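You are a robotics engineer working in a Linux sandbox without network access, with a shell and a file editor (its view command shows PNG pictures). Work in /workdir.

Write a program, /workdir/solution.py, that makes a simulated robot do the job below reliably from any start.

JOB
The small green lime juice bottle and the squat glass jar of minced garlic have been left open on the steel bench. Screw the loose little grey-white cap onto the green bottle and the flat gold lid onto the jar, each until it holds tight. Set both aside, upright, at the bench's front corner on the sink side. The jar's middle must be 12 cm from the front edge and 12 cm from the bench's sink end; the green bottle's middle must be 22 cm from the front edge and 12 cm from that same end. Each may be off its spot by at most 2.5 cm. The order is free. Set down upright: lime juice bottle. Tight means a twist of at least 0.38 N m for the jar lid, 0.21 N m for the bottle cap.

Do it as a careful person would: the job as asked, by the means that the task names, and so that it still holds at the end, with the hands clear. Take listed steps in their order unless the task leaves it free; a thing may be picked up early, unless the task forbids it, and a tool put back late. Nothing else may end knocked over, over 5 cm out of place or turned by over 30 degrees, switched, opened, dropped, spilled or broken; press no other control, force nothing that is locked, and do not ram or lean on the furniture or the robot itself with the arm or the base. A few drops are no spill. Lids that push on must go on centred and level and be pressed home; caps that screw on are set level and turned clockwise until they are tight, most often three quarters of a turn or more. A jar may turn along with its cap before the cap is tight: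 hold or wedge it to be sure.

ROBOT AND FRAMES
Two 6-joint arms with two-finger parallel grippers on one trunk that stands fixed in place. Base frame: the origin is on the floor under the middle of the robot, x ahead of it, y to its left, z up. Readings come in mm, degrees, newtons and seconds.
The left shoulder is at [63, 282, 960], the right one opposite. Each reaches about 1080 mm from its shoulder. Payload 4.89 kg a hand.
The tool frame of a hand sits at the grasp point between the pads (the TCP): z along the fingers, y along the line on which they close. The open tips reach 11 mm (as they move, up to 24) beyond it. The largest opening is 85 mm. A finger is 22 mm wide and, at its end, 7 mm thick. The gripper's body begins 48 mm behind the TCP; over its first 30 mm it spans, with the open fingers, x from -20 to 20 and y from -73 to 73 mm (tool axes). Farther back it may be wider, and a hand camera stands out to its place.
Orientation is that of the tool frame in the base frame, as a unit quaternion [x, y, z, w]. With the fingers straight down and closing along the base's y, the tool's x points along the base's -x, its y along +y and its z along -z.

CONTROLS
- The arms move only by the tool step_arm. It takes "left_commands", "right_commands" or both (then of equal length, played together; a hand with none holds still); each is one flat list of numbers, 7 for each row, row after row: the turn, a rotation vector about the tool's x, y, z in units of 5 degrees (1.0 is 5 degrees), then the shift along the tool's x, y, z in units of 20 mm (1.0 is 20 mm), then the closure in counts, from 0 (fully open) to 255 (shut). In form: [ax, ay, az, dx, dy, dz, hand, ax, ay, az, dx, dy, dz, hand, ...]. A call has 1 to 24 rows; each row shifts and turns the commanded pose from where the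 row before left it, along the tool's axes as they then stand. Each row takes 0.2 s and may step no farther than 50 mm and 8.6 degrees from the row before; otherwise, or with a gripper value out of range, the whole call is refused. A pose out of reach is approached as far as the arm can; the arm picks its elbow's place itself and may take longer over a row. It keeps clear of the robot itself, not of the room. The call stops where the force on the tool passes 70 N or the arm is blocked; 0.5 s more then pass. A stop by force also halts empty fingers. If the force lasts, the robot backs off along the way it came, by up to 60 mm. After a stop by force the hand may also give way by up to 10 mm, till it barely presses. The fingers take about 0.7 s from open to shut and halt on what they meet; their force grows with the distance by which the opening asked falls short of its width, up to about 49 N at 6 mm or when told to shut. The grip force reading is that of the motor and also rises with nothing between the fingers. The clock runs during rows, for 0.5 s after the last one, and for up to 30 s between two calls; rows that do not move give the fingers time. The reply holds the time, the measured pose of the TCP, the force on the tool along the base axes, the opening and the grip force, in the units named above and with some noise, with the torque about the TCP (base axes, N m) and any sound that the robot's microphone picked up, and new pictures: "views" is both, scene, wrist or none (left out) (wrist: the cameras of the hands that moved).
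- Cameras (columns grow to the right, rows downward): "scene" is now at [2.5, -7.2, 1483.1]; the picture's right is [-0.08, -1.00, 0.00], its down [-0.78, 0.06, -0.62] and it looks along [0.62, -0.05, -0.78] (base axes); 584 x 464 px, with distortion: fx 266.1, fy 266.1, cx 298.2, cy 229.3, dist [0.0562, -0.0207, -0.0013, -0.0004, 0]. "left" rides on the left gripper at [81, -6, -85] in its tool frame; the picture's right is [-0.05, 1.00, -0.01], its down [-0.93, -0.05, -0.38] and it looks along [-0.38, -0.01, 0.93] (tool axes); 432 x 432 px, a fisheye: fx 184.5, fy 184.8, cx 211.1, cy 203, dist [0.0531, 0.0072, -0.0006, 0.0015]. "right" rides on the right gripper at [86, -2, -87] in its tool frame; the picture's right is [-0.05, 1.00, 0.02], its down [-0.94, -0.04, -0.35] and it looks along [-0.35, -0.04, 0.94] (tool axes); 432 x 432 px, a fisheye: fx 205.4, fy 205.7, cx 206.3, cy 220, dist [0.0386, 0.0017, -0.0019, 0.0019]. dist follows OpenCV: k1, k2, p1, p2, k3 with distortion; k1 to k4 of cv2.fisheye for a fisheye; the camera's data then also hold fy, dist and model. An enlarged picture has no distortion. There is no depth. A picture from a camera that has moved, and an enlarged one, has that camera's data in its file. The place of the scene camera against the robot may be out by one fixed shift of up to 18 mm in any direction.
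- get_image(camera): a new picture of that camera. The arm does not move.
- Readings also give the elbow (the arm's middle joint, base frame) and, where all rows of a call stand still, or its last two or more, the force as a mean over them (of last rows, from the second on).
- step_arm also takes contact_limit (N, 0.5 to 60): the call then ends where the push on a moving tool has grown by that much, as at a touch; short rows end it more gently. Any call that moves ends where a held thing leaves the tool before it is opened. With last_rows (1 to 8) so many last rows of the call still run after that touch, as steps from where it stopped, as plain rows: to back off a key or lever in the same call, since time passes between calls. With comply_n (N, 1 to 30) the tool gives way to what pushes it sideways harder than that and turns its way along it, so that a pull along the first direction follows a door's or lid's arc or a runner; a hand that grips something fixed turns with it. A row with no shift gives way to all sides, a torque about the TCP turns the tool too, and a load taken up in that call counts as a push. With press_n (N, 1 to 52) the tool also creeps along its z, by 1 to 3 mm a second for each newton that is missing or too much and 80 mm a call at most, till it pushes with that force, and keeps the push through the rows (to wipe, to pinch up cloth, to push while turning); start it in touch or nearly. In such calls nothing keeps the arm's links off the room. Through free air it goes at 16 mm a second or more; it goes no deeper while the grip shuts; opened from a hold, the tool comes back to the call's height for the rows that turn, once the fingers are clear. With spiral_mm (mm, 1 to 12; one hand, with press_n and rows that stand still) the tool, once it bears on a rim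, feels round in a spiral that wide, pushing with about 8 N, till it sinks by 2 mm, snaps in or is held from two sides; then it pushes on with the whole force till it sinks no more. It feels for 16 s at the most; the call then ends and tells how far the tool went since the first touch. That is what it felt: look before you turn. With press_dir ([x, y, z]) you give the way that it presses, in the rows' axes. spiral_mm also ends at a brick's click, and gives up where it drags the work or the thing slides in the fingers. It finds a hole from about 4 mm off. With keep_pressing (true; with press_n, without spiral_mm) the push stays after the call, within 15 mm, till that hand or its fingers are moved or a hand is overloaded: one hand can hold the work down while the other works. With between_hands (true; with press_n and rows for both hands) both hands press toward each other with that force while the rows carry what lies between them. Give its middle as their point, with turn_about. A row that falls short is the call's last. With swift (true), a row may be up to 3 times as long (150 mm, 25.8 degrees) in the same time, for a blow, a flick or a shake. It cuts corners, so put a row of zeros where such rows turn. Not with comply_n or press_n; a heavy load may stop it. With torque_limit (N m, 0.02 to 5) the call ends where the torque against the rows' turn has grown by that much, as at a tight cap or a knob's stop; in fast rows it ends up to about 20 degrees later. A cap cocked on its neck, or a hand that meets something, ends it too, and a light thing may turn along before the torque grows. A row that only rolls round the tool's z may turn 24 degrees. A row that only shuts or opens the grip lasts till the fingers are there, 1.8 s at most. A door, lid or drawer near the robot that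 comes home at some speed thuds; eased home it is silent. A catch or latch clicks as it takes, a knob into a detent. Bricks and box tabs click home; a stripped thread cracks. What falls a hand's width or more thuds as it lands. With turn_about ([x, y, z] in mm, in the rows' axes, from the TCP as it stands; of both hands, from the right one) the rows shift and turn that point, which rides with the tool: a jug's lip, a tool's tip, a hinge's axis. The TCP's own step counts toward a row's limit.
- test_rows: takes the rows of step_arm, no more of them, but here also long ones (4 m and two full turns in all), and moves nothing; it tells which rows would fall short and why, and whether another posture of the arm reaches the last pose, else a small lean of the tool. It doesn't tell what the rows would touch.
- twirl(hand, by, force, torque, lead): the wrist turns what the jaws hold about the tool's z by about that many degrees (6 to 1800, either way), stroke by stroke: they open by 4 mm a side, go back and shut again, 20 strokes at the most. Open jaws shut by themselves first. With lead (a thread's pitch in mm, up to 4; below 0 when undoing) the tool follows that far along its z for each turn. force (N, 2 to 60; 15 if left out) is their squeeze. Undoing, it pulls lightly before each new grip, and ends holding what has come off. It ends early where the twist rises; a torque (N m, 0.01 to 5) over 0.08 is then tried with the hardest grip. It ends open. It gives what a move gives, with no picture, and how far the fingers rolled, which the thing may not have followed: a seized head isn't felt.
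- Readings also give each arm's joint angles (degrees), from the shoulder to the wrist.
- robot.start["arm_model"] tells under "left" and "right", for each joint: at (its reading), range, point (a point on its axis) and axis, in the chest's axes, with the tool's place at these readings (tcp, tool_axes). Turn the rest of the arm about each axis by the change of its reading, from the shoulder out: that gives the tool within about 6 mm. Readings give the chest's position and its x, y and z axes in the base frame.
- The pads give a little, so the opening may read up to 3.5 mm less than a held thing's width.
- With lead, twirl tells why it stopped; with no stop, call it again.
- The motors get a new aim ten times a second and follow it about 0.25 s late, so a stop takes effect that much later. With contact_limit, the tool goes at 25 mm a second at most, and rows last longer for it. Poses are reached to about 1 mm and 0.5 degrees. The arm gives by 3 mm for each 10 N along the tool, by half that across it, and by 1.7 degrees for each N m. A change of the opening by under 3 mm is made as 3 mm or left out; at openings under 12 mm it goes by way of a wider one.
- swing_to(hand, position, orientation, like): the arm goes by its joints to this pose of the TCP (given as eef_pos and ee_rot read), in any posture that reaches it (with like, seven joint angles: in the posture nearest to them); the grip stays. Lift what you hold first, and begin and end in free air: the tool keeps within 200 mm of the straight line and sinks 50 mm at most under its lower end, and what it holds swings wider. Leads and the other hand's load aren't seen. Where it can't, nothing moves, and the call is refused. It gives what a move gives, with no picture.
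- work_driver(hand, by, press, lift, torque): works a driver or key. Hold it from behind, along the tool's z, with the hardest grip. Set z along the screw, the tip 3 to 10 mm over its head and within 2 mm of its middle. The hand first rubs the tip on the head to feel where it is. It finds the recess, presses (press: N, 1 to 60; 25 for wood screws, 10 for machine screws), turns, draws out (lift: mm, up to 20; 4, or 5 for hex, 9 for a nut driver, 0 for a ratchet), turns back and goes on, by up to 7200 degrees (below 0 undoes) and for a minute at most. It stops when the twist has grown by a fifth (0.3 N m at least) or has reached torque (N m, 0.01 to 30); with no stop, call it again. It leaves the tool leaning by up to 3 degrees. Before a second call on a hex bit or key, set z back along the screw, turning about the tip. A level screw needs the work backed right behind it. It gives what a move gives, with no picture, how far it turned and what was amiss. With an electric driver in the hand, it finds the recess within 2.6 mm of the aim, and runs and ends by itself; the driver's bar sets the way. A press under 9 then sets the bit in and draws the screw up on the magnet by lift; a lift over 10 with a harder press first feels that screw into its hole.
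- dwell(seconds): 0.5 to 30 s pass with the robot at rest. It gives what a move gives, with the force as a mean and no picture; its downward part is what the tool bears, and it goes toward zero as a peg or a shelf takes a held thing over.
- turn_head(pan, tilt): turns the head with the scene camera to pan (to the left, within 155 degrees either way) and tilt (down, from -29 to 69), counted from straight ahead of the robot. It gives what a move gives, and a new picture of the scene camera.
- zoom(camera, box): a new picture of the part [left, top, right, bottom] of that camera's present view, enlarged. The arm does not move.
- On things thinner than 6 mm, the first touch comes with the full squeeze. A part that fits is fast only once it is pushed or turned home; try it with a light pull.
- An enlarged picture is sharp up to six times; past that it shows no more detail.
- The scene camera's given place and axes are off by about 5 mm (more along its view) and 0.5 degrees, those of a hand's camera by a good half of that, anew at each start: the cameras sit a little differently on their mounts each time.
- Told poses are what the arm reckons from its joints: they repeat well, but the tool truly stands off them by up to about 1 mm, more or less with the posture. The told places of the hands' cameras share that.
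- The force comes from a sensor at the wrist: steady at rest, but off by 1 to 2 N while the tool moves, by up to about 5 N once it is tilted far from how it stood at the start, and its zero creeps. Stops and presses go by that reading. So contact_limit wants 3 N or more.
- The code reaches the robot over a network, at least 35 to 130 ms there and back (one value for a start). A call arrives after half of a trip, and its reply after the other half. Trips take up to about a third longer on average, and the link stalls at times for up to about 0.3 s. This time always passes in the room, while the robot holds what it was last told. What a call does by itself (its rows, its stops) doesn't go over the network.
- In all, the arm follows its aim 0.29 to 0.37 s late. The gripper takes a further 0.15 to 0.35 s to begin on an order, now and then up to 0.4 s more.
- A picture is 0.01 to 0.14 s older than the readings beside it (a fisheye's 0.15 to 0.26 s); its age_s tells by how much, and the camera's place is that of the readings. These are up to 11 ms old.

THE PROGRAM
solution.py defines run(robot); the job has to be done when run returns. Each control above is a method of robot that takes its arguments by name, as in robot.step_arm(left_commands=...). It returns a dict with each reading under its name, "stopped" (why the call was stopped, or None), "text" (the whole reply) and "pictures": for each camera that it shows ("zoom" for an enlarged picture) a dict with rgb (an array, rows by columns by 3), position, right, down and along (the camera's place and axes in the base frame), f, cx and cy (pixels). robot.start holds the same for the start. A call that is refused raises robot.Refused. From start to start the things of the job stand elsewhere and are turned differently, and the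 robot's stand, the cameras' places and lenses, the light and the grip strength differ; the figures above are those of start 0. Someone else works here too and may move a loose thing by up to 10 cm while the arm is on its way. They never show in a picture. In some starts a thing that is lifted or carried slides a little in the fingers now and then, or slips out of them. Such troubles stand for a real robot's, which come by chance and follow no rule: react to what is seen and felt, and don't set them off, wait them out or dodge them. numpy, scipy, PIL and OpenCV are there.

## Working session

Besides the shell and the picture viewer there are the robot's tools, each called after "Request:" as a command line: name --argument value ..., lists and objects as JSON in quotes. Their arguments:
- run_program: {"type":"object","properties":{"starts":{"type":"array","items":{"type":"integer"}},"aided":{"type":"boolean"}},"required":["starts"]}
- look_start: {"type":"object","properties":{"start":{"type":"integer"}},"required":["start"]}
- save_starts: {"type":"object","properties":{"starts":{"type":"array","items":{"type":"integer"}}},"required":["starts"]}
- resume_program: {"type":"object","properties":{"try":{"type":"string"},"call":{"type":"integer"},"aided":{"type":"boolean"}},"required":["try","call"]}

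Start 0 reads:
t: 0.0
left_eef_pos: [571.9, 298.7, 1143.9]
left_ee_rot: [0.0, 1.0, 0.0, 0.0]
left_wrist_force: [0.0, 0.0, 0.0]
left_ft_torque: [0.0, 0.0, 0.0]
left_grip_width: 85.2
left_grip_force: 0.1
left_joint angles: [-1.4, 2.2, 0.0, 87.6, 89.8, 90.0, -1.4]
left_elbow: [77.1, 413.0, 1384.9]
right_eef_pos: [463.7, -100.2, 1184.4]
right_ee_rot: [0.0, 1.0, 0.0, 0.001]
right_wrist_force: [0.0, 0.0, 0.0]
right_ft_torque: [0.0, 0.0, 0.0]
right_grip_width: 85.2
right_grip_force: 0.0
right_joint angles: [23.3, 1.0, 0.0, 83.0, 84.0, 90.0, 23.3]
right_elbow: [64.1, -411.1, 1385.0]
chest position: [-0.1, 0.0, 960.0]
chest axes: [[1.0, 0.0, 0.0], [0.0, 1.0, 0.0], [0.0, 0.0, 1.0]]
head pan, tilt: [-4.7, 51.6]
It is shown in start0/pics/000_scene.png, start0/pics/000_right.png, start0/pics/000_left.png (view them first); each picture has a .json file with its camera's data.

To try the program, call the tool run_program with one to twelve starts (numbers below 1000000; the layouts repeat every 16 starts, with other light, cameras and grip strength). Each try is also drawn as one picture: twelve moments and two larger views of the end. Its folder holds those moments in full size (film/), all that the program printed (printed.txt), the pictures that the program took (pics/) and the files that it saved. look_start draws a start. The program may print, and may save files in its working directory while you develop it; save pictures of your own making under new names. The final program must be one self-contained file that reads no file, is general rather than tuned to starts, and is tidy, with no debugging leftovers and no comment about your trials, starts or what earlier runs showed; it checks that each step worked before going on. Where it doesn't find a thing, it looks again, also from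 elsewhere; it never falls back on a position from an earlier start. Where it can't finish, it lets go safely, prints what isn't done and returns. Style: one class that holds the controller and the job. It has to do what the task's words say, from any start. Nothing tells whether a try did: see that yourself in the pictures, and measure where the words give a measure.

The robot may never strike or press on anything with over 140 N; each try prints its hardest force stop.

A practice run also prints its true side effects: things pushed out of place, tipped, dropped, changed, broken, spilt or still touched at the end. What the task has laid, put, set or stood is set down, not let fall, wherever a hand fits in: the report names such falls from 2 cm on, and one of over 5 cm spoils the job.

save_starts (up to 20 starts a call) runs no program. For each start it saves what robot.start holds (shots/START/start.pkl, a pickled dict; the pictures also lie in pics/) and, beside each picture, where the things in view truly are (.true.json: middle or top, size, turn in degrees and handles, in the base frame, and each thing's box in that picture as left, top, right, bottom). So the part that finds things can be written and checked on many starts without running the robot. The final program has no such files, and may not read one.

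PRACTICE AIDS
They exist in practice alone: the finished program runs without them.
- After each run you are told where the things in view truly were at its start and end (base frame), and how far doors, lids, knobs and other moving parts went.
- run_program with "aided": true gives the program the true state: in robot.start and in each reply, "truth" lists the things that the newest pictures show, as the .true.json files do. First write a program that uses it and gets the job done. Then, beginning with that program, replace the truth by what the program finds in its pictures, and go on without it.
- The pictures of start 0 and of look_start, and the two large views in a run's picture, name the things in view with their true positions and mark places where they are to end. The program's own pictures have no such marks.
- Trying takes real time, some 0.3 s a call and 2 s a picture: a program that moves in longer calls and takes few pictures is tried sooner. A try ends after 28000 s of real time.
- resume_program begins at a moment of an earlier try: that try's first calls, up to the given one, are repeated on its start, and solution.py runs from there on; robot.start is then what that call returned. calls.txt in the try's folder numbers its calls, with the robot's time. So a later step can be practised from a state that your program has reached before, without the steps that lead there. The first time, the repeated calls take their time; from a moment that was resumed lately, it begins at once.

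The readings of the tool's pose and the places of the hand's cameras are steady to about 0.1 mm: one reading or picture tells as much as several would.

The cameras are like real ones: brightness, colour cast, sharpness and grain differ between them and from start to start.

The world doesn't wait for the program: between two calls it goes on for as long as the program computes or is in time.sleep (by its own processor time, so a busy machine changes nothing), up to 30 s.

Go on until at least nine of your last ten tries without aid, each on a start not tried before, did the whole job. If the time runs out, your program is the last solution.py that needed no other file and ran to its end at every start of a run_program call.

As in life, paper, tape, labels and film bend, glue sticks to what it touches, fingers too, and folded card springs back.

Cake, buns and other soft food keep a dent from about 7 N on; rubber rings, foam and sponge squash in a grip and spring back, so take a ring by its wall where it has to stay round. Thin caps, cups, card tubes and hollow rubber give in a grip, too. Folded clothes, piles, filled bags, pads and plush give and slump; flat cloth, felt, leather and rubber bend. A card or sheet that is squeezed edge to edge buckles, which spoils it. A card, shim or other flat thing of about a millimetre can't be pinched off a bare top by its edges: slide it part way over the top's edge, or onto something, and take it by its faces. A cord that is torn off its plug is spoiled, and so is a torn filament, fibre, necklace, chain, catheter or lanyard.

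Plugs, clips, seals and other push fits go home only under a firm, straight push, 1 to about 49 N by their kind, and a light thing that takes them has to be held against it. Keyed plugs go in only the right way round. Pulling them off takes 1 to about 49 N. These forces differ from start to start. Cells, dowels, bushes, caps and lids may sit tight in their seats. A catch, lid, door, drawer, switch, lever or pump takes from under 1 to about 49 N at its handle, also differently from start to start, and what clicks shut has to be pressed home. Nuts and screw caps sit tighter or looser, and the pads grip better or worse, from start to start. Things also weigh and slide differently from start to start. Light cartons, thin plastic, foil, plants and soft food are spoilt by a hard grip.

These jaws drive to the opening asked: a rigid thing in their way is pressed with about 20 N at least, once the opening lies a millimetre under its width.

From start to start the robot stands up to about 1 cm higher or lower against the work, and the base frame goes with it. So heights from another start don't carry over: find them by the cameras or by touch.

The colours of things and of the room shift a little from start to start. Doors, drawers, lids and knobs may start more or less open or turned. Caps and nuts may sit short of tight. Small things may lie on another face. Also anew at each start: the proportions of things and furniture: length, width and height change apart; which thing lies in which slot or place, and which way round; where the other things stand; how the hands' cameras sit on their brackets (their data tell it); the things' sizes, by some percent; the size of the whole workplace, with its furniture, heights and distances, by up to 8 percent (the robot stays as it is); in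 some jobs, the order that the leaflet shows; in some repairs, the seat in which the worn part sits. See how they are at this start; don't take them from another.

```bash
cd /workdir && ls -laR . | head -50 && cat start0/pics/*.json
```

```text
.:
total 16
drwxr-xr-x  4 agent agent 4096 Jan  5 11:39 .
drwxr-xr-x 22 root  root  4096 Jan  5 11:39 ..
drwxr-xr-x  2 agent agent 4096 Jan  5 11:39 pics
drwxr-xr-x  3 agent agent 4096 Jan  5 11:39 start0

./pics:
total 8
drwxr-xr-x 2 agent agent 4096 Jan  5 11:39 .
drwxr-xr-x 4 agent agent 4096 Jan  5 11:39 ..

./start0:
total 12
drwxr-xr-x 3 agent agent 4096 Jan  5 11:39 .
drwxr-xr-x 4 agent agent 4096 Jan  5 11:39 ..
drwxr-xr-x 2 agent agent 4096 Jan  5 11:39 pics

./start0/pics:
total 948
drwxr-xr-x 2 agent agent   4096 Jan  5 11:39 .
drwxr-xr-x 3 agent agent   4096 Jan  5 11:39 ..
-rw-r--r-- 1 agent agent    273 Jan  1  1970 000_left.json
-rw-r--r-- 1 agent agent 280800 Jan  1  1970 000_left.png
-rw-r--r-- 1 agent agent    275 Jan  1  1970 000_right.json
-rw-r--r-- 1 agent agent 274835 Jan  1  1970 000_right.png
-rw-r--r-- 1 agent agent    272 Jan  1  1970 000_scene.json
-rw-r--r-- 1 agent agent 386459 Jan  1  1970 000_scene.png
{"position": [490.9, 294.0, 1227.5], "right": [0.0462, 0.9989, 0.0077], "down": [0.9258, -0.0456, 0.3753], "along": [0.3752, -0.0102, -0.9269], "f": 184.5, "cx": 211.1, "cy": 203.0, "fy": 184.8, "dist": [0.0531, 0.0072, -0.0006, 0.0015], "model": "fisheye", "age_s": 0.196}{"position": [379.7, -102.1, 1270.3], "right": [0.0526, 0.9983, -0.0254], "down": [0.9347, -0.0403, 0.3532], "along": [0.3515, -0.0423, -0.9352], "f": 205.4, "cx": 206.3, "cy": 220.0, "fy": 205.7, "dist": [0.0386, 0.0017, -0.0019, 0.0019], "model": "fisheye", "age_s": 0.217}{"position": [2.5, -7.2, 1483.1], "right": [-0.0815, -0.9967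, 0.0], "down": [-0.7812, 0.0639, -0.6211], "along": [0.619, -0.0506, -0.7838], "f": 266.1, "cx": 298.2, "cy": 229.3, "fy": 266.1, "dist": [0.0562, -0.0207, -0.0013, -0.0004, 0], "model": "radial", "age_s": 0.04}
```

View /workdir/start0/pics/000_scene.png

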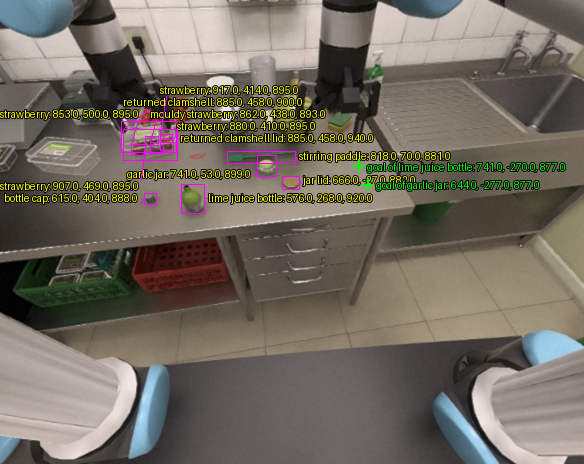

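View /workdir/start0/pics/000_right.png

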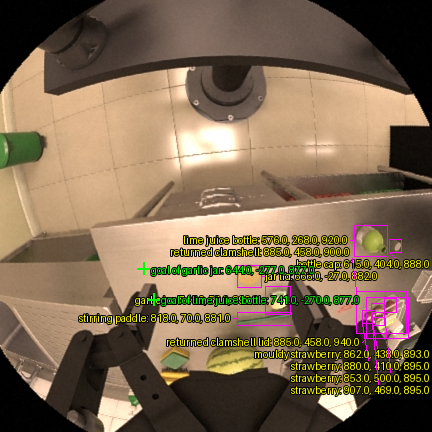

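View /workdir/start0/pics/000_left.png

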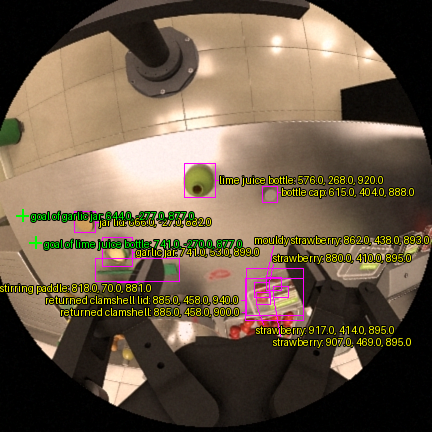

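Request:
save_starts --starts '[0,1,2,3,4,5,6,7,8,9,10,11,12,13,14,15]'

```text
shots/0: start.pkl, pics/000_scene.true.json, pics/000_right.true.json, pics/000_left.true.json
shots/1: start.pkl, pics/000_scene.true.json, pics/000_right.true.json, pics/000_left.true.json
shots/2: start.pkl, pics/000_scene.true.json, pics/000_right.true.json, pics/000_left.true.json
shots/3: start.pkl, pics/000_scene.true.json, pics/000_right.true.json, pics/000_left.true.json
shots/4: start.pkl, pics/000_scene.true.json, pics/000_right.true.json, pics/000_left.true.json
shots/5: start.pkl, pics/000_scene.true.json, pics/000_right.true.json, pics/000_left.true.json
shots/6: start.pkl, pics/000_scene.true.json, pics/000_right.true.json, pics/000_left.true.json
shots/7: start.pkl, pics/000_scene.true.json, pics/000_right.true.json, pics/000_left.true.json
shots/8: start.pkl, pics/000_scene.true.json, pics/000_right.true.json, pics/000_left.true.json
shots/9: start.pkl, pics/000_scene.true.json, pics/000_right.true.json, pics/000_left.true.json
shots/10: start.pkl, pics/000_scene.true.json, pics/000_right.true.json, pics/000_left.true.json
shots/11: start.pkl, pics/000_scene.true.json, pics/000_right.true.json, pics/000_left.true.json
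shots/12: start.pkl, pics/000_scene.true.json, pics/000_right.true.json, pics/000_left.true.json
shots/13: start.pkl, pics/000_scene.true.json, pics/000_right.true.json, pics/000_left.true.json
shots/14: start.pkl, pics/000_scene.true.json, pics/000_right.true.json, pics/000_left.true.json
shots/15: start.pkl, pics/000_scene.true.json, pics/000_right.true.json, pics/000_left.true.json
```

```bash
cd /workdir && ls shots/0 shots/0/pics && cat shots/0/pics/000_scene.true.json && python3 -c "
import pickle
d=pickle.load(open('shots/0/start.pkl','rb'))
for k,v in d.items():
    if k=='pictures':
        for c,p in v.items(): print(c,{kk:(vv if kk!='rgb' else vv.shape) for kk,vv in p.items()})
    else: print(k,repr(v))
"; nproc; free -g; python3 -c "import cv2,scipy,numpy;print(cv2.__version__,scipy.__version__,numpy.__version__)"; pip list 2>/dev/null
```

```text
shots/0:
pics
start.pkl

shots/0/pics:
000_left.json
000_left.png
000_left.true.json
000_right.json
000_right.png
000_right.true.json
000_scene.json
000_scene.png
000_scene.true.json
{"time_s": 0.0, "things": [{"name": "lime juice bottle", "centre": [576.0, 268.0, 920.0], "size": [54.0, 54.0, 86.0], "yaw": 132.0, "tilt": 0, "foot_top_z": [877.0, 963.0], "box": [181, 184, 204, 213]}, {"name": "garlic jar", "centre": [741.0, 53.0, 899.0], "size": [64.0, 64.0, 44.0], "yaw": -125.0, "tilt": 0, "foot_top_z": [877.0, 921.0], "box": [257, 155, 276, 176]}, {"name": "packing bench", "top": [894.0, 429.0, 877.0], "size": [1566.0, 802.0], "yaw": -86.0}, {"name": "bottle cap", "centre": [615.0, 404.0, 888.0], "size": [24.0, 24.0, 23.0], "yaw": -63.0, "tilt": 0, "foot_top_z": [877.0, 900.0], "box": [144, 193, 156, 204]}, {"name": "jar lid", "centre": [666.0, -27.0, 882.0], "size": [54.0, 54.0, 10.0], "yaw": -37.0, "tilt": 0,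 "foot_top_z": [877.0, 887.0], "box": [282, 176, 299, 189]}, {"name": "returned clamshell lid", "centre": [885.0, 458.0, 940.0], "handles": [[833.0, 442.0, 932.0]], "moves": "turns", "axis": [-0.29, 0.96, 0.0], "pivot": [939.0, 474.0, 924.0], "now": -0.0, "shut_open": [0.0, 150.0], "box": [121, 121, 176, 152]}, {"name": "mouldy strawberry", "centre": [862.0, 438.0, 893.0], "size": [32.0, 31.0, 37.0], "yaw": -167.0, "tilt": 60, "foot_top_z": [868.0, 918.0], "box": [150, 142, 163, 153]}, {"name": "strawberry", "centre": [880.0, 410.0, 895.0], "size": [31.0, 32.0, 37.0], "yaw": 16.0, "tilt": 91, "foot_top_z": [878.0, 913.0], "box": [160, 139, 173, 150]}, {"name": "stirring paddle", "centre": [818.0, 70.0, 881.0], "size": [245.0, 31.0, 9.0], "yaw": -84.0, "tilt": 7, "foot_top_z": [875.0, 887.0], "box": [227, 151, 295, 163]}, {"name": "strawberry", "centre": [853.0, 500.0, 895.0], "size": [32.0, 34.0, 38.0], "yaw": 17.0, "tilt": 96, "foot_top_z": [873.0, 917.0], "box": [131, 144, 145, 155]}, {"name": "returned clamshell", "centre": [885.0, 458.0, 900.0], "size": [166.0, 110.0, 47.0], "yaw": -73.0, "tilt": 0, "foot_top_z": [877.0, 924.0], "box": [123, 129, 177, 160]}, {"name": "strawberry", "centre": [917.0, 414.0, 895.0], "size": [32.0, 32.0, 37.0], "yaw": -162.0, "tilt": 93, "foot_top_z": [874.0, 915.0], "box": [160, 134, 172, 142]}, {"name": "strawberry", "centre": [907.0, 469.0, 895.0], "size": [32.0, 31.0, 38.0], "yaw": 17.0, "tilt": 91, "foot_top_z": [877.0, 913.0], "box": [145, 136, 158, 145]}]}stopped None
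text 't: 0.0\nleft_eef_pos: [571.9, 298.7, 1143.9]\nleft_ee_rot: [0.0, 1.0, 0.0, 0.0]\nleft_wrist_force: [0.0, 0.0, 0.0]\nleft_ft_torque: [0.0, 0.0, 0.0]\nleft_grip_width: 85.2\nleft_grip_force: 0.1\nleft_joint angles: [-1.4, 2.2, 0.0, 87.6, 89.8, 90.0, -1.4]\nleft_elbow: [77.1, 413.0, 1384.9]\nright_eef_pos: [463.7, -100.2, 1184.4]\nright_ee_rot: [0.0, 1.0, 0.0, 0.001]\nright_wrist_force: [0.0, 0.0, 0.0]\nright_ft_torque: [0.0, 0.0, 0.0]\nright_grip_width: 85.2\nright_grip_force: 0.0\nright_joint angles: [23.3, 1.0, 0.0, 83.0, 84.0, 90.0, 23.3]\nright_elbow: [64.1, -411.1, 1385.0]\nchest position: [-0.1, 0.0, 960.0]\nchest axes: [[1.0, 0.0, 0.0], [0.0, 1.0, 0.0], [0.0, 0.0, 1.0]]\nhead pan, tilt: [-4.7, 51.6]'
t 0.0
left_eef_pos [571.9, 298.7, 1143.9]
left_ee_rot [0.0, 1.0, 0.0, 0.0]
left_wrist_force [0.0, 0.0, 0.0]
left_ft_torque [0.0, 0.0, 0.0]
left_grip_width 85.2
left_grip_force 0.1
left_joint angles [-1.4, 2.2, 0.0, 87.6, 89.8, 90.0, -1.4]
left_elbow [77.1, 413.0, 1384.9]
right_eef_pos [463.7, -100.2, 1184.4]
right_ee_rot [0.0, 1.0, 0.0, 0.001]
right_wrist_force [0.0, 0.0, 0.0]
right_ft_torque [0.0, 0.0, 0.0]
right_grip_width 85.2
right_grip_force 0.0
right_joint angles [23.3, 1.0, 0.0, 83.0, 84.0, 90.0, 23.3]
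right_elbow [64.1, -411.1, 1385.0]
chest position [-0.1, 0.0, 960.0]
chest axes [[1.0, 0.0, 0.0], [0.0, 1.0, 0.0], [0.0, 0.0, 1.0]]
head pan, tilt [-4.7, 51.6]
scene {'position': array([   2.5,   -7.2, 1483.1]), 'right': array([-0.0815, -0.9967,  0.    ]), 'down': array([-0.7812,  0.0639, -0.6211]), 'along': array([ 0.619 , -0.0506, -0.7838]), 'f': 266.1, 'cx': 298.2, 'cy': 229.3, 'fy': 266.1, 'dist': array([ 0.0562, -0.0207, -0.0013, -0.0004,  0.    ]), 'model': 'radial', 'age_s': 0.04, 'rgb': (464, 584, 3)}
right {'position': array([ 379.7, -102.1, 1270.3]), 'right': array([ 0.0526,  0.9983, -0.0254]), 'down': array([ 0.9347, -0.0403,  0.3532]), 'along': array([ 0.3515, -0.0423, -0.9352]), 'f': 205.4, 'cx': 206.3, 'cy': 220.0, 'fy': 205.7, 'dist': array([ 0.0386,  0.0017, -0.0019,  0.0019]), 'model': 'fisheye', 'age_s': 0.217, 'rgb': (432, 432, 3)}
left {'position': array([ 490.9,  294. , 1227.5]), 'right': array([0.0462, 0.9989, 0.0077]), 'down': array([ 0.9258, -0.0456,  0.3753]), 'along': array([ 0.3752, -0.0102, -0.9269]), 'f': 184.5, 'cx': 211.1, 'cy': 203.0, 'fy': 184.8, 'dist': array([ 0.0531,  0.0072, -0.0006,  0.0015]), 'model': 'fisheye', 'age_s': 0.196, 'rgb': (432, 432, 3)}
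arm_model {'left': {'at': [-1.42, 2.25, 0.0, 87.58, 89.81, 89.98, -1.41], 'range': [[-170.0, 170.0], [-95.0, 112.0], [0.0, 0.0], [2.0, 164.0], [-66.0, 273.0], [-170.0, 170.0], [-175.0, 175.0]], 'point': [[60.0, 420.0, 0.0], [63.4, 282.0, 0.0], [63.4, 282.0, 0.0], [76.8, 413.4, 424.7], [468.7, 423.2, 425.9], [471.9, 296.2, 425.9], [571.8, 298.6, 325.8]], 'axis': [[0.0, 0.0, -1.0], [-0.0248, 0.9997, 0.0], [0.0, 0.0, 0.0], [-0.0248, 0.9997, 0.0], [0.0248, -0.9997, 0.0], [0.9997, 0.0248, -0.0003], [0.0003, 0.0003, 1.0]], 'slides': [False, False, False, False, False, False, False], 'tcp': [571.8, 298.6, 183.8], 'tool_axes': [[-1.0, -0.0003, 0.0003], [-0.0003, 1.0, -0.0003], [-0.0003, -0.0003, -1.0]]}, 'right': {'at': [23.3, 0.96, 0.0, 83.0, 84.04, 90.0, 23.32], 'range': [[-170.0, 170.0], [-95.0, 112.0], [0.0, 0.0], [2.0, 164.0], [-66.0, 273.0], [-170.0, 170.0], [-175.0, 175.0]], 'point': [[60.0, -420.0, 0.0], [5.4, -293.3, 0.0], [5.4, -293.3, 0.0], [63.8, -410.8, 424.9], [421.8, -256.5, 466.2], [371.6, -139.9, 466.2], [463.5, -100.3, 366.3]], 'axis': [[0.0, 0.0, 1.0], [-0.3956, 0.9184, 0.0], [0.0, 0.0, 0.0], [-0.3956, 0.9184, 0.0], [0.3956, -0.9184, 0.0], [-0.9184, -0.3956, -0.0014], [0.0013, 0.0006, -1.0]], 'slides': [False, False, False, False, False, False, False], 'tcp': [463.7, -100.2, 224.3], 'tool_axes': [[-1.0, 0.0003, -0.0013], [0.0003, 1.0, 0.0006], [0.0013, 0.0006, -1.0]]}}
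2
               total        used        free      shared  buff/cache   available
Mem:               3           0           3           0           0           3
Swap:              0           0           0
4.12.0 1.16.1 2.3.5
```

```bash
cd /workdir && mkdir -p tools && cat > tools/ov.py <<'E'
import pickle,json,numpy as np
from PIL import Image
for s in range(16):
    d=pickle.load(open(f'shots/{s}/start.pkl','rb'))
    T={}
    for c in ['scene','left','right']:
        for t in json.load(open(f'shots/{s}/pics/000_{c}.true.json'))['things']:
            T.setdefault(t['name'],t)
    print('--',s,d['left_eef_pos'],d['right_eef_pos'],d['left_ee_rot'],d['right_ee_rot'],d['head pan, tilt'],d['chest position'])
    for n in ['lime juice bottle','bottle cap','garlic jar','jar lid']:
        t=T.get(n)
        print('   ',n,t and (t['centre'],t['size'],t['yaw'],t['tilt'],t['foot_top_z']))
    print('    ',T.get('packing bench'))
    print('    ',[(n,t.get('centre')) for n,t in T.items() if n not in ['lime juice bottle','bottle cap','garlic jar','jar lid','packing bench'] and 'straw' not in n])
for k in range(4):
    im=Image.new('RGB',(584*2,464*2))
    for i in range(4):
        d=pickle.load(open(f'shots/{k*4+i}/start.pkl','rb'))
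        im.paste(Image.fromarray(d['pictures']['scene']['rgb']),((i%2)*584,(i//2)*464))
    im.resize((1752,1392),Image.LANCZOS).save(f'pics/ov{k}.png')
E
python3 tools/ov.py
```

```text
-- 0 [571.9, 298.7, 1143.9] [463.7, -100.2, 1184.4] [0.0, 1.0, 0.0, 0.0] [0.0, 1.0, 0.0, 0.001] [-4.7, 51.6] [-0.1, 0.0, 960.0]
    lime juice bottle ([576.0, 268.0, 920.0], [54.0, 54.0, 86.0], 132.0, 0, [877.0, 963.0])
    bottle cap ([615.0, 404.0, 888.0], [24.0, 24.0, 23.0], -63.0, 0, [877.0, 900.0])
    garlic jar ([741.0, 53.0, 899.0], [64.0, 64.0, 44.0], -125.0, 0, [877.0, 921.0])
    jar lid ([666.0, -27.0, 882.0], [54.0, 54.0, 10.0], -37.0, 0, [877.0, 887.0])
     {'name': 'packing bench', 'top': [894.0, 429.0, 877.0], 'size': [1566.0, 802.0], 'yaw': -86.0}
     [('returned clamshell lid', [885.0, 458.0, 940.0]), ('stirring paddle', [818.0, 70.0, 881.0]), ('returned clamshell', [885.0, 458.0, 900.0])]
-- 1 [456.3, 128.1, 1221.7] [441.5, -173.8, 1225.5] [0.0, 1.0, 0.001, 0.001] [0.0, 1.0, 0.0, 0.001] [-8.8, 46.9] [0.1, 0.2, 960.1]
    lime juice bottle ([689.0, 209.0, 915.0], [52.0, 52.0, 85.0], -70.0, 0, [873.0, 958.0])
    bottle cap ([687.0, 307.0, 884.0], [24.0, 24.0, 23.0], -130.0, 0, [873.0, 895.0])
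    garlic jar ([725.0, -48.0, 895.0], [60.0, 60.0, 44.0], -120.0, 0, [873.0, 917.0])
    jar lid ([700.0, -143.0, 878.0], [52.0, 51.0, 10.0], -92.0, 0, [873.0, 883.0])
     {'name': 'packing bench', 'top': [965.0, 306.0, 873.0], 'size': [1553.0, 796.0], 'yaw': -89.0}
     []
-- 2 [483.6, 283.2, 1198.4] [384.4, -53.8, 1203.6] [0.0, 1.0, 0.0, 0.0] [0.0, 1.0, 0.0, 0.0] [-2.2, 30.4] [-0.1, 0.0, 960.1]
    lime juice bottle ([763.0, 365.0, 926.0], [51.0, 51.0, 84.0], -118.0, 0, [884.0, 969.0])
    bottle cap ([660.0, 424.0, 896.0], [23.0, 23.0, 23.0], -83.0, 0, [884.0, 907.0])
    garlic jar ([649.0, 216.0, 906.0], [64.0, 64.0, 44.0], 104.0, 0, [884.0, 929.0])
    jar lid ([673.0, -15.0, 889.0], [54.0, 54.0, 10.0], -43.0, 0, [884.0, 894.0])
     {'name': 'packing bench', 'top': [920.0, 451.0, 884.0], 'size': [1566.0, 803.0], 'yaw': -85.0}
     []
-- 3 [620.6, 351.4, 1151.3] [507.8, -235.6, 1211.5] [0.0, 1.0, 0.0, 0.0] [-0.001, 1.0, 0.0, 0.0] [2.0, 54.3] [-0.2, 0.1, 960.1]
    lime juice bottle ([607.0, 224.0, 929.0], [54.0, 54.0, 86.0], -62.0, 0, [886.0, 972.0])
    bottle cap ([702.0, 316.0, 897.0], [25.0, 25.0, 23.0], -37.0, 0, [886.0, 909.0])
    garlic jar ([781.0, 153.0, 910.0], [64.0, 64.0, 48.0], 129.0, 0, [886.0, 934.0])
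    jar lid ([668.0, -121.0, 891.0], [55.0, 54.0, 11.0], -101.0, 0, [886.0, 897.0])
     {'name': 'packing bench', 'top': [974.0, 298.0, 886.0], 'size': [1570.0, 804.0], 'yaw': -95.0}
     [('returned clamshell lid', [937.0, 338.0, 949.0]), ('returned clamshell', [937.0, 338.0, 909.0])]
-- 4 [539.7, 309.6, 1220.4] [513.9, -224.4, 1170.4] [0.0, 1.0, 0.0, 0.0] [0.0, 1.0, 0.0, 0.0] [-7.4, 51.4] [0.0, -0.1, 960.0]
    lime juice bottle ([650.0, 270.0, 946.0], [53.0, 53.0, 85.0], -173.0, 0, [904.0, 989.0])
    bottle cap ([620.0, 338.0, 915.0], [24.0, 24.0, 23.0], -136.0, 0, [904.0, 926.0])
    garlic jar ([584.0, 86.0, 927.0], [66.0, 66.0, 48.0], 70.0, 0, [904.0, 951.0])
    jar lid ([623.0, -99.0, 909.0], [57.0, 56.0, 11.0], -102.0, 0, [904.0, 914.0])
     {'name': 'packing bench', 'top': [905.0, 356.0, 904.0], 'size': [1600.0, 820.0], 'yaw': -89.0}
     [('returned clamshell lid', [835.0, 412.0, 969.0]), ('returned clamshell', [835.0, 412.0, 928.0])]
-- 5 [522.6, 202.8, 1141.1] [514.9, -310.2, 1181.0] [0.0, 1.0, -0.001, 0.001] [0.001, 1.0, 0.001, 0.0] [-13.3, 50.4] [-0.1, 0.1, 960.0]
    lime juice bottle ([677.0, 192.0, 908.0], [50.0, 50.0, 83.0], -44.0, 0, [867.0, 949.0])
    bottle cap ([629.0, 288.0, 878.0], [23.0, 23.0, 22.0], -30.0, 0, [867.0, 889.0])
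    garlic jar ([520.0, -19.0, 890.0], [63.0, 63.0, 46.0], -65.0, 0, [867.0, 913.0])
    jar lid ([638.0, -137.0, 872.0], [54.0, 53.0, 11.0], -101.0, 0, [867.0, 877.0])
     {'name': 'packing bench', 'top': [899.0, 297.0, 867.0], 'size': [1548.0, 794.0], 'yaw': -89.0}
     [('stirring paddle', [741.0, -45.0, 871.0]), ('returned clamshell lid', [849.0, 350.0, 931.0]), ('returned clamshell', [849.0, 350.0, 891.0])]
-- 6 [488.0, 275.0, 1192.2] [382.4, -68.8, 1262.8] [0.001, 1.0, 0.0, 0.0] [0.001, 1.0, 0.0, -0.001] [1.2, 47.0] [0.0, 0.1, 960.0]
    lime juice bottle ([748.0, 367.0, 971.0], [57.0, 57.0, 89.0], 105.0, 0, [927.0, 1015.0])
    bottle cap ([656.0, 418.0, 938.0], [26.0, 26.0, 24.0], -30.0, 0, [927.0, 950.0])
    garlic jar ([745.0, 246.0, 952.0], [64.0, 64.0, 50.0], 161.0, 0, [927.0, 977.0])
    jar lid None
     {'name': 'packing bench', 'top': [944.0, 442.0, 927.0], 'size': [1646.0, 844.0], 'yaw': -84.0}
     []
-- 7 [427.4, 205.7, 1241.7] [375.7, -96.4, 1240.2] [0.0, 1.0, 0.0, 0.0] [0.001, 1.0, 0.0, 0.0] [-7.4, 30.6] [0.0, 0.1, 960.1]
    lime juice bottle ([600.0, 180.0, 933.0], [56.0, 56.0, 82.0], 125.0, 0, [891.0, 974.0])
    bottle cap None
    garlic jar ([735.0, 131.0, 915.0], [66.0, 66.0, 48.0], 90.0, 0, [891.0, 939.0])
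    jar lid None
     {'name': 'packing bench', 'top': [973.0, 408.0, 891.0], 'size': [1600.0, 820.0], 'yaw': -88.0}
     []
-- 8 [498.4, 256.7, 1241.2] [447.1, -158.4, 1210.4] [0.0, 1.0, 0.0, 0.0] [0.0, 1.0, 0.0, 0.0] [-6.6, 41.7] [0.1, -0.0, 960.1]
    lime juice bottle ([548.0, 206.0, 953.0], [55.0, 55.0, 88.0], 89.0, 0, [909.0, 997.0])
    bottle cap ([679.0, 333.0, 921.0], [25.0, 25.0, 24.0], -82.0, 0, [909.0, 932.0])
    garlic jar ([663.0, 156.0, 933.0], [63.0, 63.0, 49.0], 49.0, 0, [909.0, 957.0])
    jar lid ([654.0, -107.0, 914.0], [54.0, 53.0, 11.0], -37.0, 0, [909.0, 920.0])
     {'name': 'packing bench', 'top': [961.0, 336.0, 909.0], 'size': [1600.0, 820.0], 'yaw': -92.0}
     []
-- 9 [465.8, 313.3, 1223.0] [446.3, -160.3, 1209.5] [0.003, 1.0, 0.002, -0.001] [0.0, 1.0, 0.0, 0.001] [-1.3, 44.2] [0.2, 0.2, 959.9]
    lime juice bottle ([810.0, 244.0, 964.0], [57.0, 57.0, 91.0], 147.0, 0, [918.0, 1009.0])
    bottle cap ([690.0, 411.0, 930.0], [26.0, 26.0, 24.0], -106.0, 0, [918.0, 942.0])
    garlic jar ([685.0, 189.0, 942.0], [66.0, 66.0, 49.0], -174.0, 0, [918.0, 967.0])
    jar lid ([693.0, -64.0, 924.0], [56.0, 56.0, 11.0], -140.0, 0, [918.0, 929.0])
     {'name': 'packing bench', 'top': [978.0, 410.0, 918.0], 'size': [1648.0, 845.0], 'yaw': -88.0}
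     []
-- 10 [512.7, 396.1, 1203.2] [460.5, -111.4, 1177.5] [0.001, 1.0, 0.0, 0.0] [-0.001, 1.0, 0.0, 0.0] [4.4, 33.6] [0.0, -0.0, 960.0]
    lime juice bottle ([757.0, 385.0, 941.0], [54.0, 54.0, 88.0], 136.0, 0, [897.0, 985.0])
    bottle cap ([666.0, 439.0, 909.0], [24.0, 24.0, 24.0], -44.0, 0, [897.0, 921.0])
    garlic jar ([757.0, 262.0, 921.0], [65.0, 65.0, 48.0], -122.0, 0, [897.0, 945.0])
    jar lid ([678.0, -7.0, 902.0], [56.0, 56.0, 11.0], -32.0, 0, [897.0, 908.0])
     {'name': 'packing bench', 'top': [937.0, 460.0, 897.0], 'size': [1600.0, 820.0], 'yaw': -86.0}
     []
-- 11 [371.5, 111.8, 1276.0] [449.6, -151.3, 1231.5] [0.0, 1.0, 0.0, 0.0] [0.0, 1.0, 0.0, 0.0] [-8.6, 34.4] [0.1, -0.1, 960.0]
    lime juice bottle ([860.0, 235.0, 962.0], [57.0, 57.0, 90.0], -46.0, 0, [917.0, 1007.0])
    bottle cap None
    garlic jar ([786.0, -19.0, 942.0], [65.0, 65.0, 50.0], -46.0, 0, [917.0, 967.0])
    jar lid ([709.0, -110.0, 923.0], [56.0, 56.0, 12.0], -104.0, 0, [917.0, 928.0])
     None
     []
-- 12 [361.6, 140.5, 1304.1] [367.8, -120.1, 1274.8] [0.0, 1.0, -0.001, 0.001] [-0.002, 1.0, -0.001, 0.001] [1.3, 47.1] [-0.2, 0.1, 960.1]
    lime juice bottle ([670.0, 157.0, 979.0], [52.0, 52.0, 85.0], 114.0, 0, [937.0, 1022.0])
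    bottle cap None
    garlic jar ([736.0, 20.0, 962.0], [66.0, 66.0, 51.0], 174.0, 0, [937.0, 988.0])
    jar lid None
     {'name': 'packing bench', 'top': [976.0, 399.0, 937.0], 'size': [1650.0, 846.0], 'yaw': -87.0}
     []
-- 13 [468.6, 77.3, 1132.2] [461.0, -319.0, 1236.8] [0.0, 1.0, 0.0, 0.001] [0.0, 1.0, 0.0, 0.0] [-15.3, 53.0] [0.0, -0.2, 959.9]
    lime juice bottle ([600.0, 121.0, 914.0], [51.0, 51.0, 83.0], 152.0, 0, [872.0, 955.0])
    bottle cap ([714.0, 261.0, 883.0], [23.0, 23.0, 22.0], -67.0, 0, [872.0, 895.0])
    garlic jar ([561.0, -119.0, 894.0], [61.0, 61.0, 44.0], -103.0, 0, [872.0, 916.0])
    jar lid ([670.0, -165.0, 877.0], [52.0, 52.0, 10.0], -134.0, 0, [872.0, 882.0])
     {'name': 'packing bench', 'top': [983.0, 225.0, 872.0], 'size': [1548.0, 793.0], 'yaw': -96.0}
     [('stirring paddle', [831.0, -59.0, 877.0])]
-- 14 [507.1, 238.6, 1210.1] [525.6, -195.1, 1167.9] [0.0, 1.0, 0.0, 0.0] [-0.001, 1.0, 0.0, 0.0] [-10.3, 52.4] [0.0, 0.1, 960.2]
    lime juice bottle ([683.0, 135.0, 924.0], [49.0, 49.0, 86.0], -152.0, 0, [881.0, 966.0])
    bottle cap ([676.0, 307.0, 892.0], [22.0, 22.0, 23.0], -83.0, 0, [881.0, 904.0])
    garlic jar ([631.0, 40.0, 904.0], [61.0, 61.0, 46.0], -11.0, 0, [881.0, 927.0])
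    jar lid ([694.0, -125.0, 886.0], [52.0, 52.0, 11.0], -122.0, 0, [881.0, 891.0])
     {'name': 'packing bench', 'top': [956.0, 325.0, 881.0], 'size': [1555.0, 797.0], 'yaw': -88.0}
     [('stirring paddle', [815.0, -58.0, 885.0])]
-- 15 [564.6, 261.7, 1175.0] [493.1, -266.3, 1229.5] [-0.001, 1.0, 0.0, 0.0] [0.0, 1.0, 0.0, 0.0] [-7.2, 31.3] [-0.1, 0.1, 959.9]
    lime juice bottle ([591.0, 150.0, 945.0], [56.0, 56.0, 80.0], -124.0, 0, [905.0, 985.0])
    bottle cap ([690.0, 371.0, 916.0], [25.0, 25.0, 21.0], -136.0, 0, [905.0, 926.0])
    garlic jar ([617.0, -89.0, 928.0], [66.0, 66.0, 46.0], -45.0, 0, [905.0, 951.0])
    jar lid ([715.0, -64.0, 910.0], [57.0, 56.0, 11.0], -101.0, 0, [905.0, 916.0])
     {'name': 'packing bench', 'top': [956.0, 399.0, 905.0], 'size': [1600.0, 820.0], 'yaw': -86.0}
     []
```

View /workdir/pics/ov0.png

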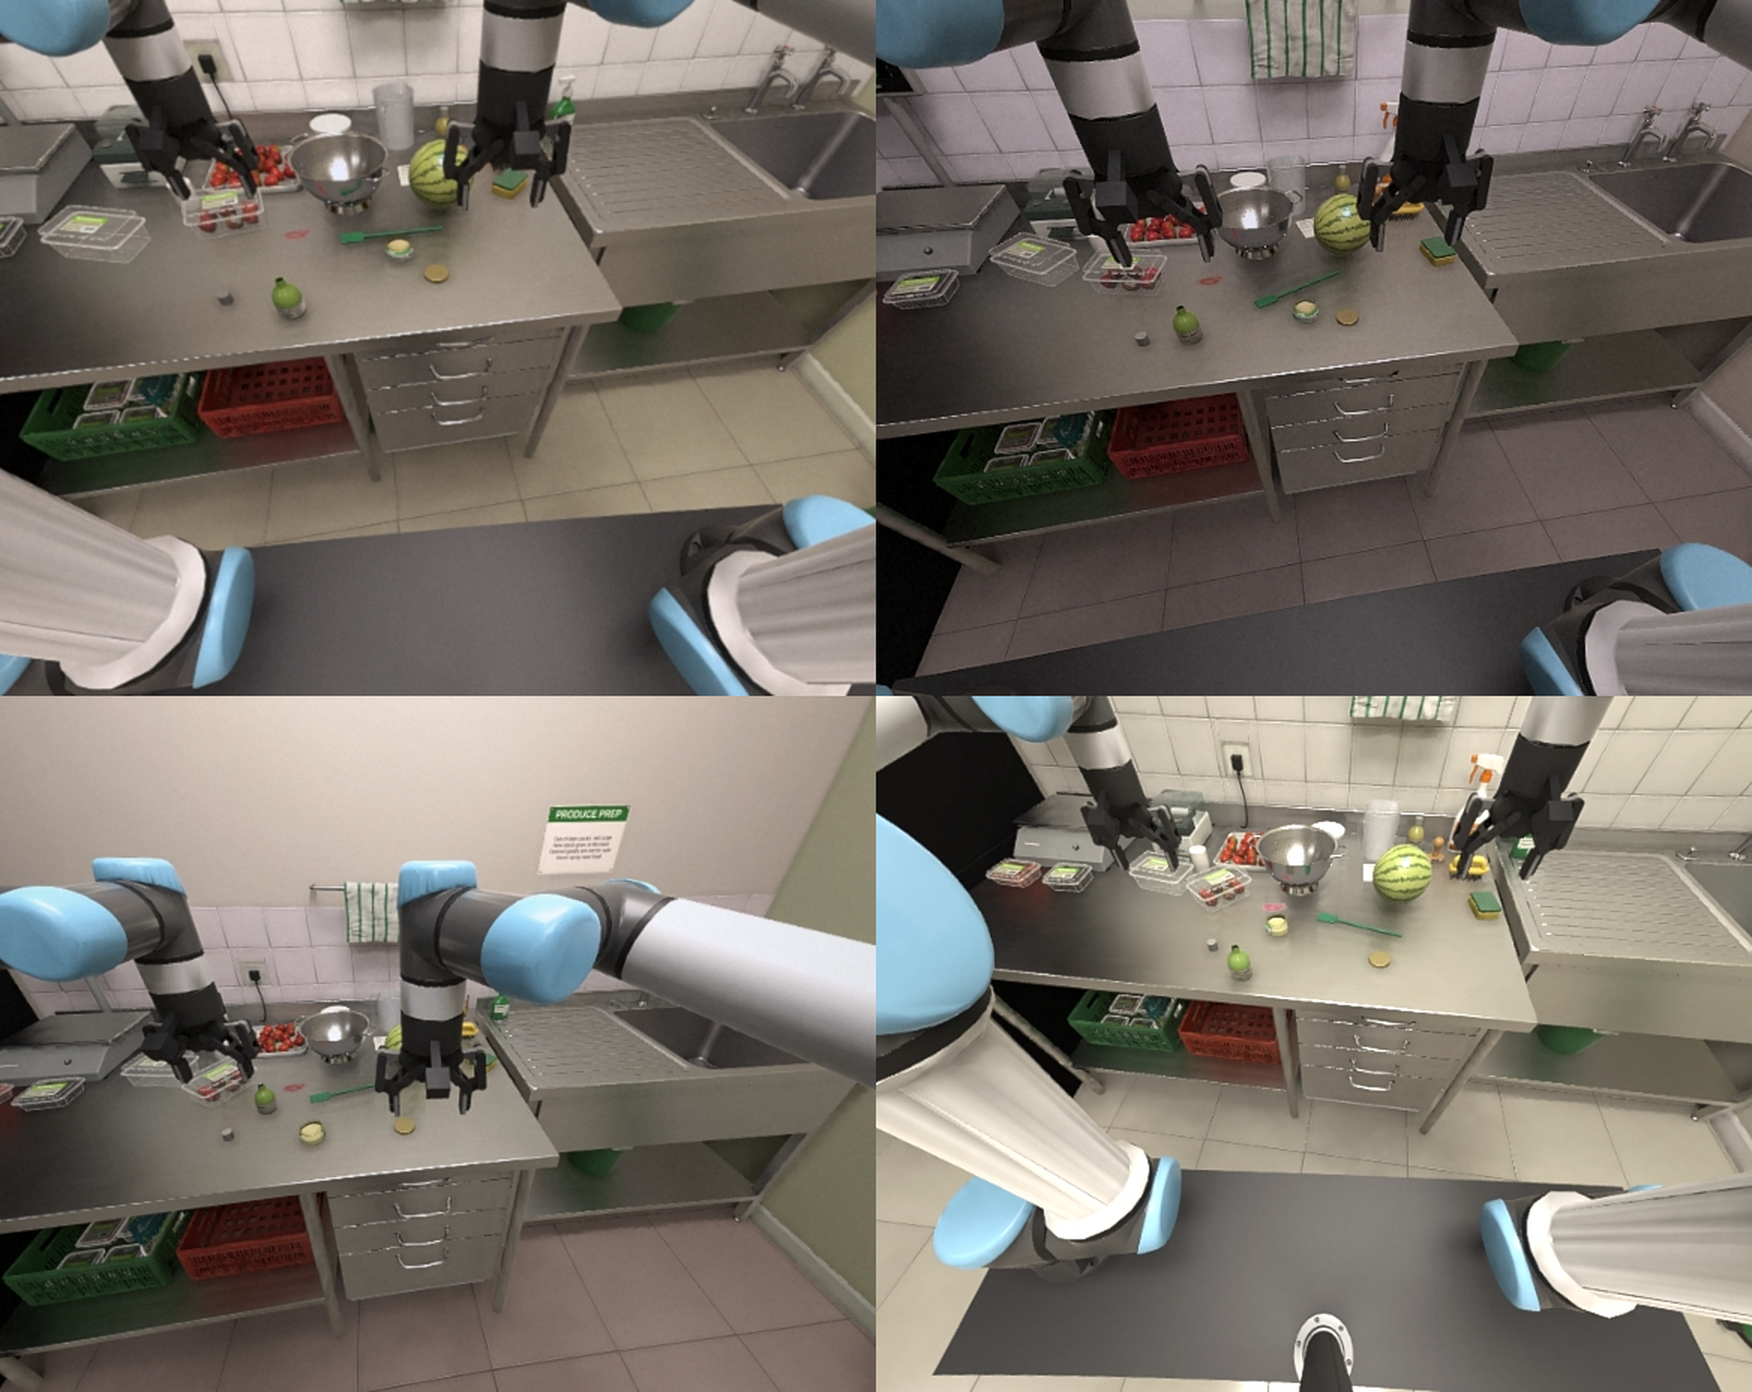

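```bash
cd /workdir && cat > tools/base.py <<'E'
import numpy as np, pickle
from scipy.spatial.transform import Rotation as Rot
def down(yaw=0.):
    return Rot.from_euler('z',yaw,degrees=True).as_matrix()@np.diag([-1.,1,-1])
def side(head,tilt):
    h,t=np.radians([head,tilt])
    z=np.array([np.cos(h)*np.cos(t),np.sin(h)*np.cos(t),-np.sin(t)])
    x=np.array([np.cos(h)*np.sin(t),np.sin(h)*np.sin(t),np.cos(t)])
    return np.column_stack([x,np.cross(z,x),z])
class B:
    def __init__(s,robot):
        s.r=robot; s.s=dict(robot.start); s.g={'left':0,'right':0}; s.T={}; s.note(robot.start); s.n=0
    def note(s,rep):
        s.s.update(rep)
        tr=rep.get('truth')
        if tr:
            if isinstance(tr,dict): tr=tr.get('things',[])
            for t in tr: s.T[t['name']]=t
        return rep
    def pose(s,h):
        return np.array(s.s[h+'_eef_pos'],float),Rot.from_quat(s.s[h+'_ee_rot']).as_matrix()
    def rows(s,h,p,R=None,step=40,ang=8,frm=None):
        p0,R0=frm or s.pose(h)
        R=R0 if R is None else R
        rv=Rot.from_matrix(R0.T@R).as_rotvec()
        d=np.array(p,float)-p0
        n=max(1,int(np.ceil(max(np.linalg.norm(d)/step,np.degrees(np.linalg.norm(rv))/ang))))
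        out=[]
        for i in range(n):
            Ri=R0@Rot.from_rotvec(rv*i/n).as_matrix()
            out.append([*(np.degrees(rv)/n/5),*(Ri.T@d/n/20),s.g[h]])
        return out
    def play(s,h,rows,**k):
        for i in range(0,len(rows),24):
            rep=s.note(s.r.step_arm(**{h+'_commands':[float(v) for r in rows[i:i+24] for v in r]},**k))
            if rep['stopped']: print('STOP',h,rep['stopped']); break
        return rep
    def move(s,h,p,R=None,step=40,ang=8,**k):
        return s.play(h,s.rows(h,p,R,step,ang),**k)
    def grip(s,h,c,**k):
        s.g[h]=c
        return s.play(h,[[0]*6+[c]],**k)
    def keep(s,name,pic):
        pickle.dump(dict(pic=pic,T=dict(s.T),st={k:v for k,v in s.s.items() if k!='pictures'}),open(name+'.pkl','wb'))
    def show(s,h,tag=''):
        print(tag,h,'t',s.s['t'],'p',s.s[h+'_eef_pos'],'F',s.s[h+'_wrist_force'],'M',s.s[h+'_ft_torque'],'w',s.s[h+'_grip_width'],'gf',s.s[h+'_grip_force'],'q',s.s[h+'_joint angles'])
def project(pic,P):
    P=np.atleast_2d(np.array(P,float))-pic['position']
    x,y,z=P@pic['right'],P@pic['down'],P@pic['along']
    k=pic.get('dist'); m=pic.get('model')
    if m=='fisheye':
        r=np.hypot(x,y)+1e-9; th=np.arctan2(r,z); td=th*(1+k[0]*th**2+k[1]*th**4+k[2]*th**6+k[3]*th**8)
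        a,b=x/r*td,y/r*td
    else:
        a,b=x/z,y/z
        if k is not None and len(k):
            r2=a*a+b*b; g=1+k[0]*r2+k[1]*r2**2+k[4]*r2**3
            a,b=a*g+2*k[2]*a*b+k[3]*(r2+2*a*a),b*g+k[2]*(r2+2*b*b)+2*k[3]*a*b
    return np.column_stack([pic['f']*a+pic['cx'],pic.get('fy',pic['f'])*b+pic['cy']])
E
cat > tools/e1.py <<'E'
def run(robot):
    b=B(robot)
    print(type(robot.start['truth']))
    T=dict(b.T)
    def zoomat(cam,P,half,name):
        pic=b.note(robot.get_image(camera=cam))['pictures'][cam]
        b.keep(name+'_full',pic)
        u,v=project(pic,P)[0]
        rep=b.note(robot.zoom(camera=cam,box=[int(u-half),int(v-half),int(u+half),int(v+half)]))
        z=rep['pictures']['zoom']; b.keep(name,z)
        print(name,{k:(v if k!='rgb' else v.shape) for k,v in z.items()}, list(rep.keys()))
    for h,n in [('left','lime juice bottle'),('left','bottle cap'),('right','garlic jar'),('right','jar lid')]:
        c=np.array(T[n]['centre']); top=T[n]['foot_top_z'][1]
        zoomat('scene',c,30,'s_'+n.replace(' ','_'))
        p=[c[0],c[1],top+50]
        p0,_=b.pose(h)
        b.move(h,[p0[0],p0[1],1100],down())
        b.move(h,[c[0],c[1],1100],down())
        rep=b.move(h,p,down()); print(p); b.show(h)
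        zoomat(h,c,70,'h_'+n.replace(' ','_'))
    print(rep['text'])
    b.move('left',[500,400,1150],down())
    b.move('right',[600,-100,1100],down())
    b.move('right',[500,0,1250],down(90)); b.show('right')
    rep=b.note(robot.turn_head(pan=0,tilt=20))
    zoomat('scene',[500,0,1330],75,'hand')
    for c in [0,30,60,90,120,150,180,210,255]:
        b.grip('right',c); b.show('right',c)
E
cat tools/base.py tools/e1.py > solution.py
```

```text
(no output)
```

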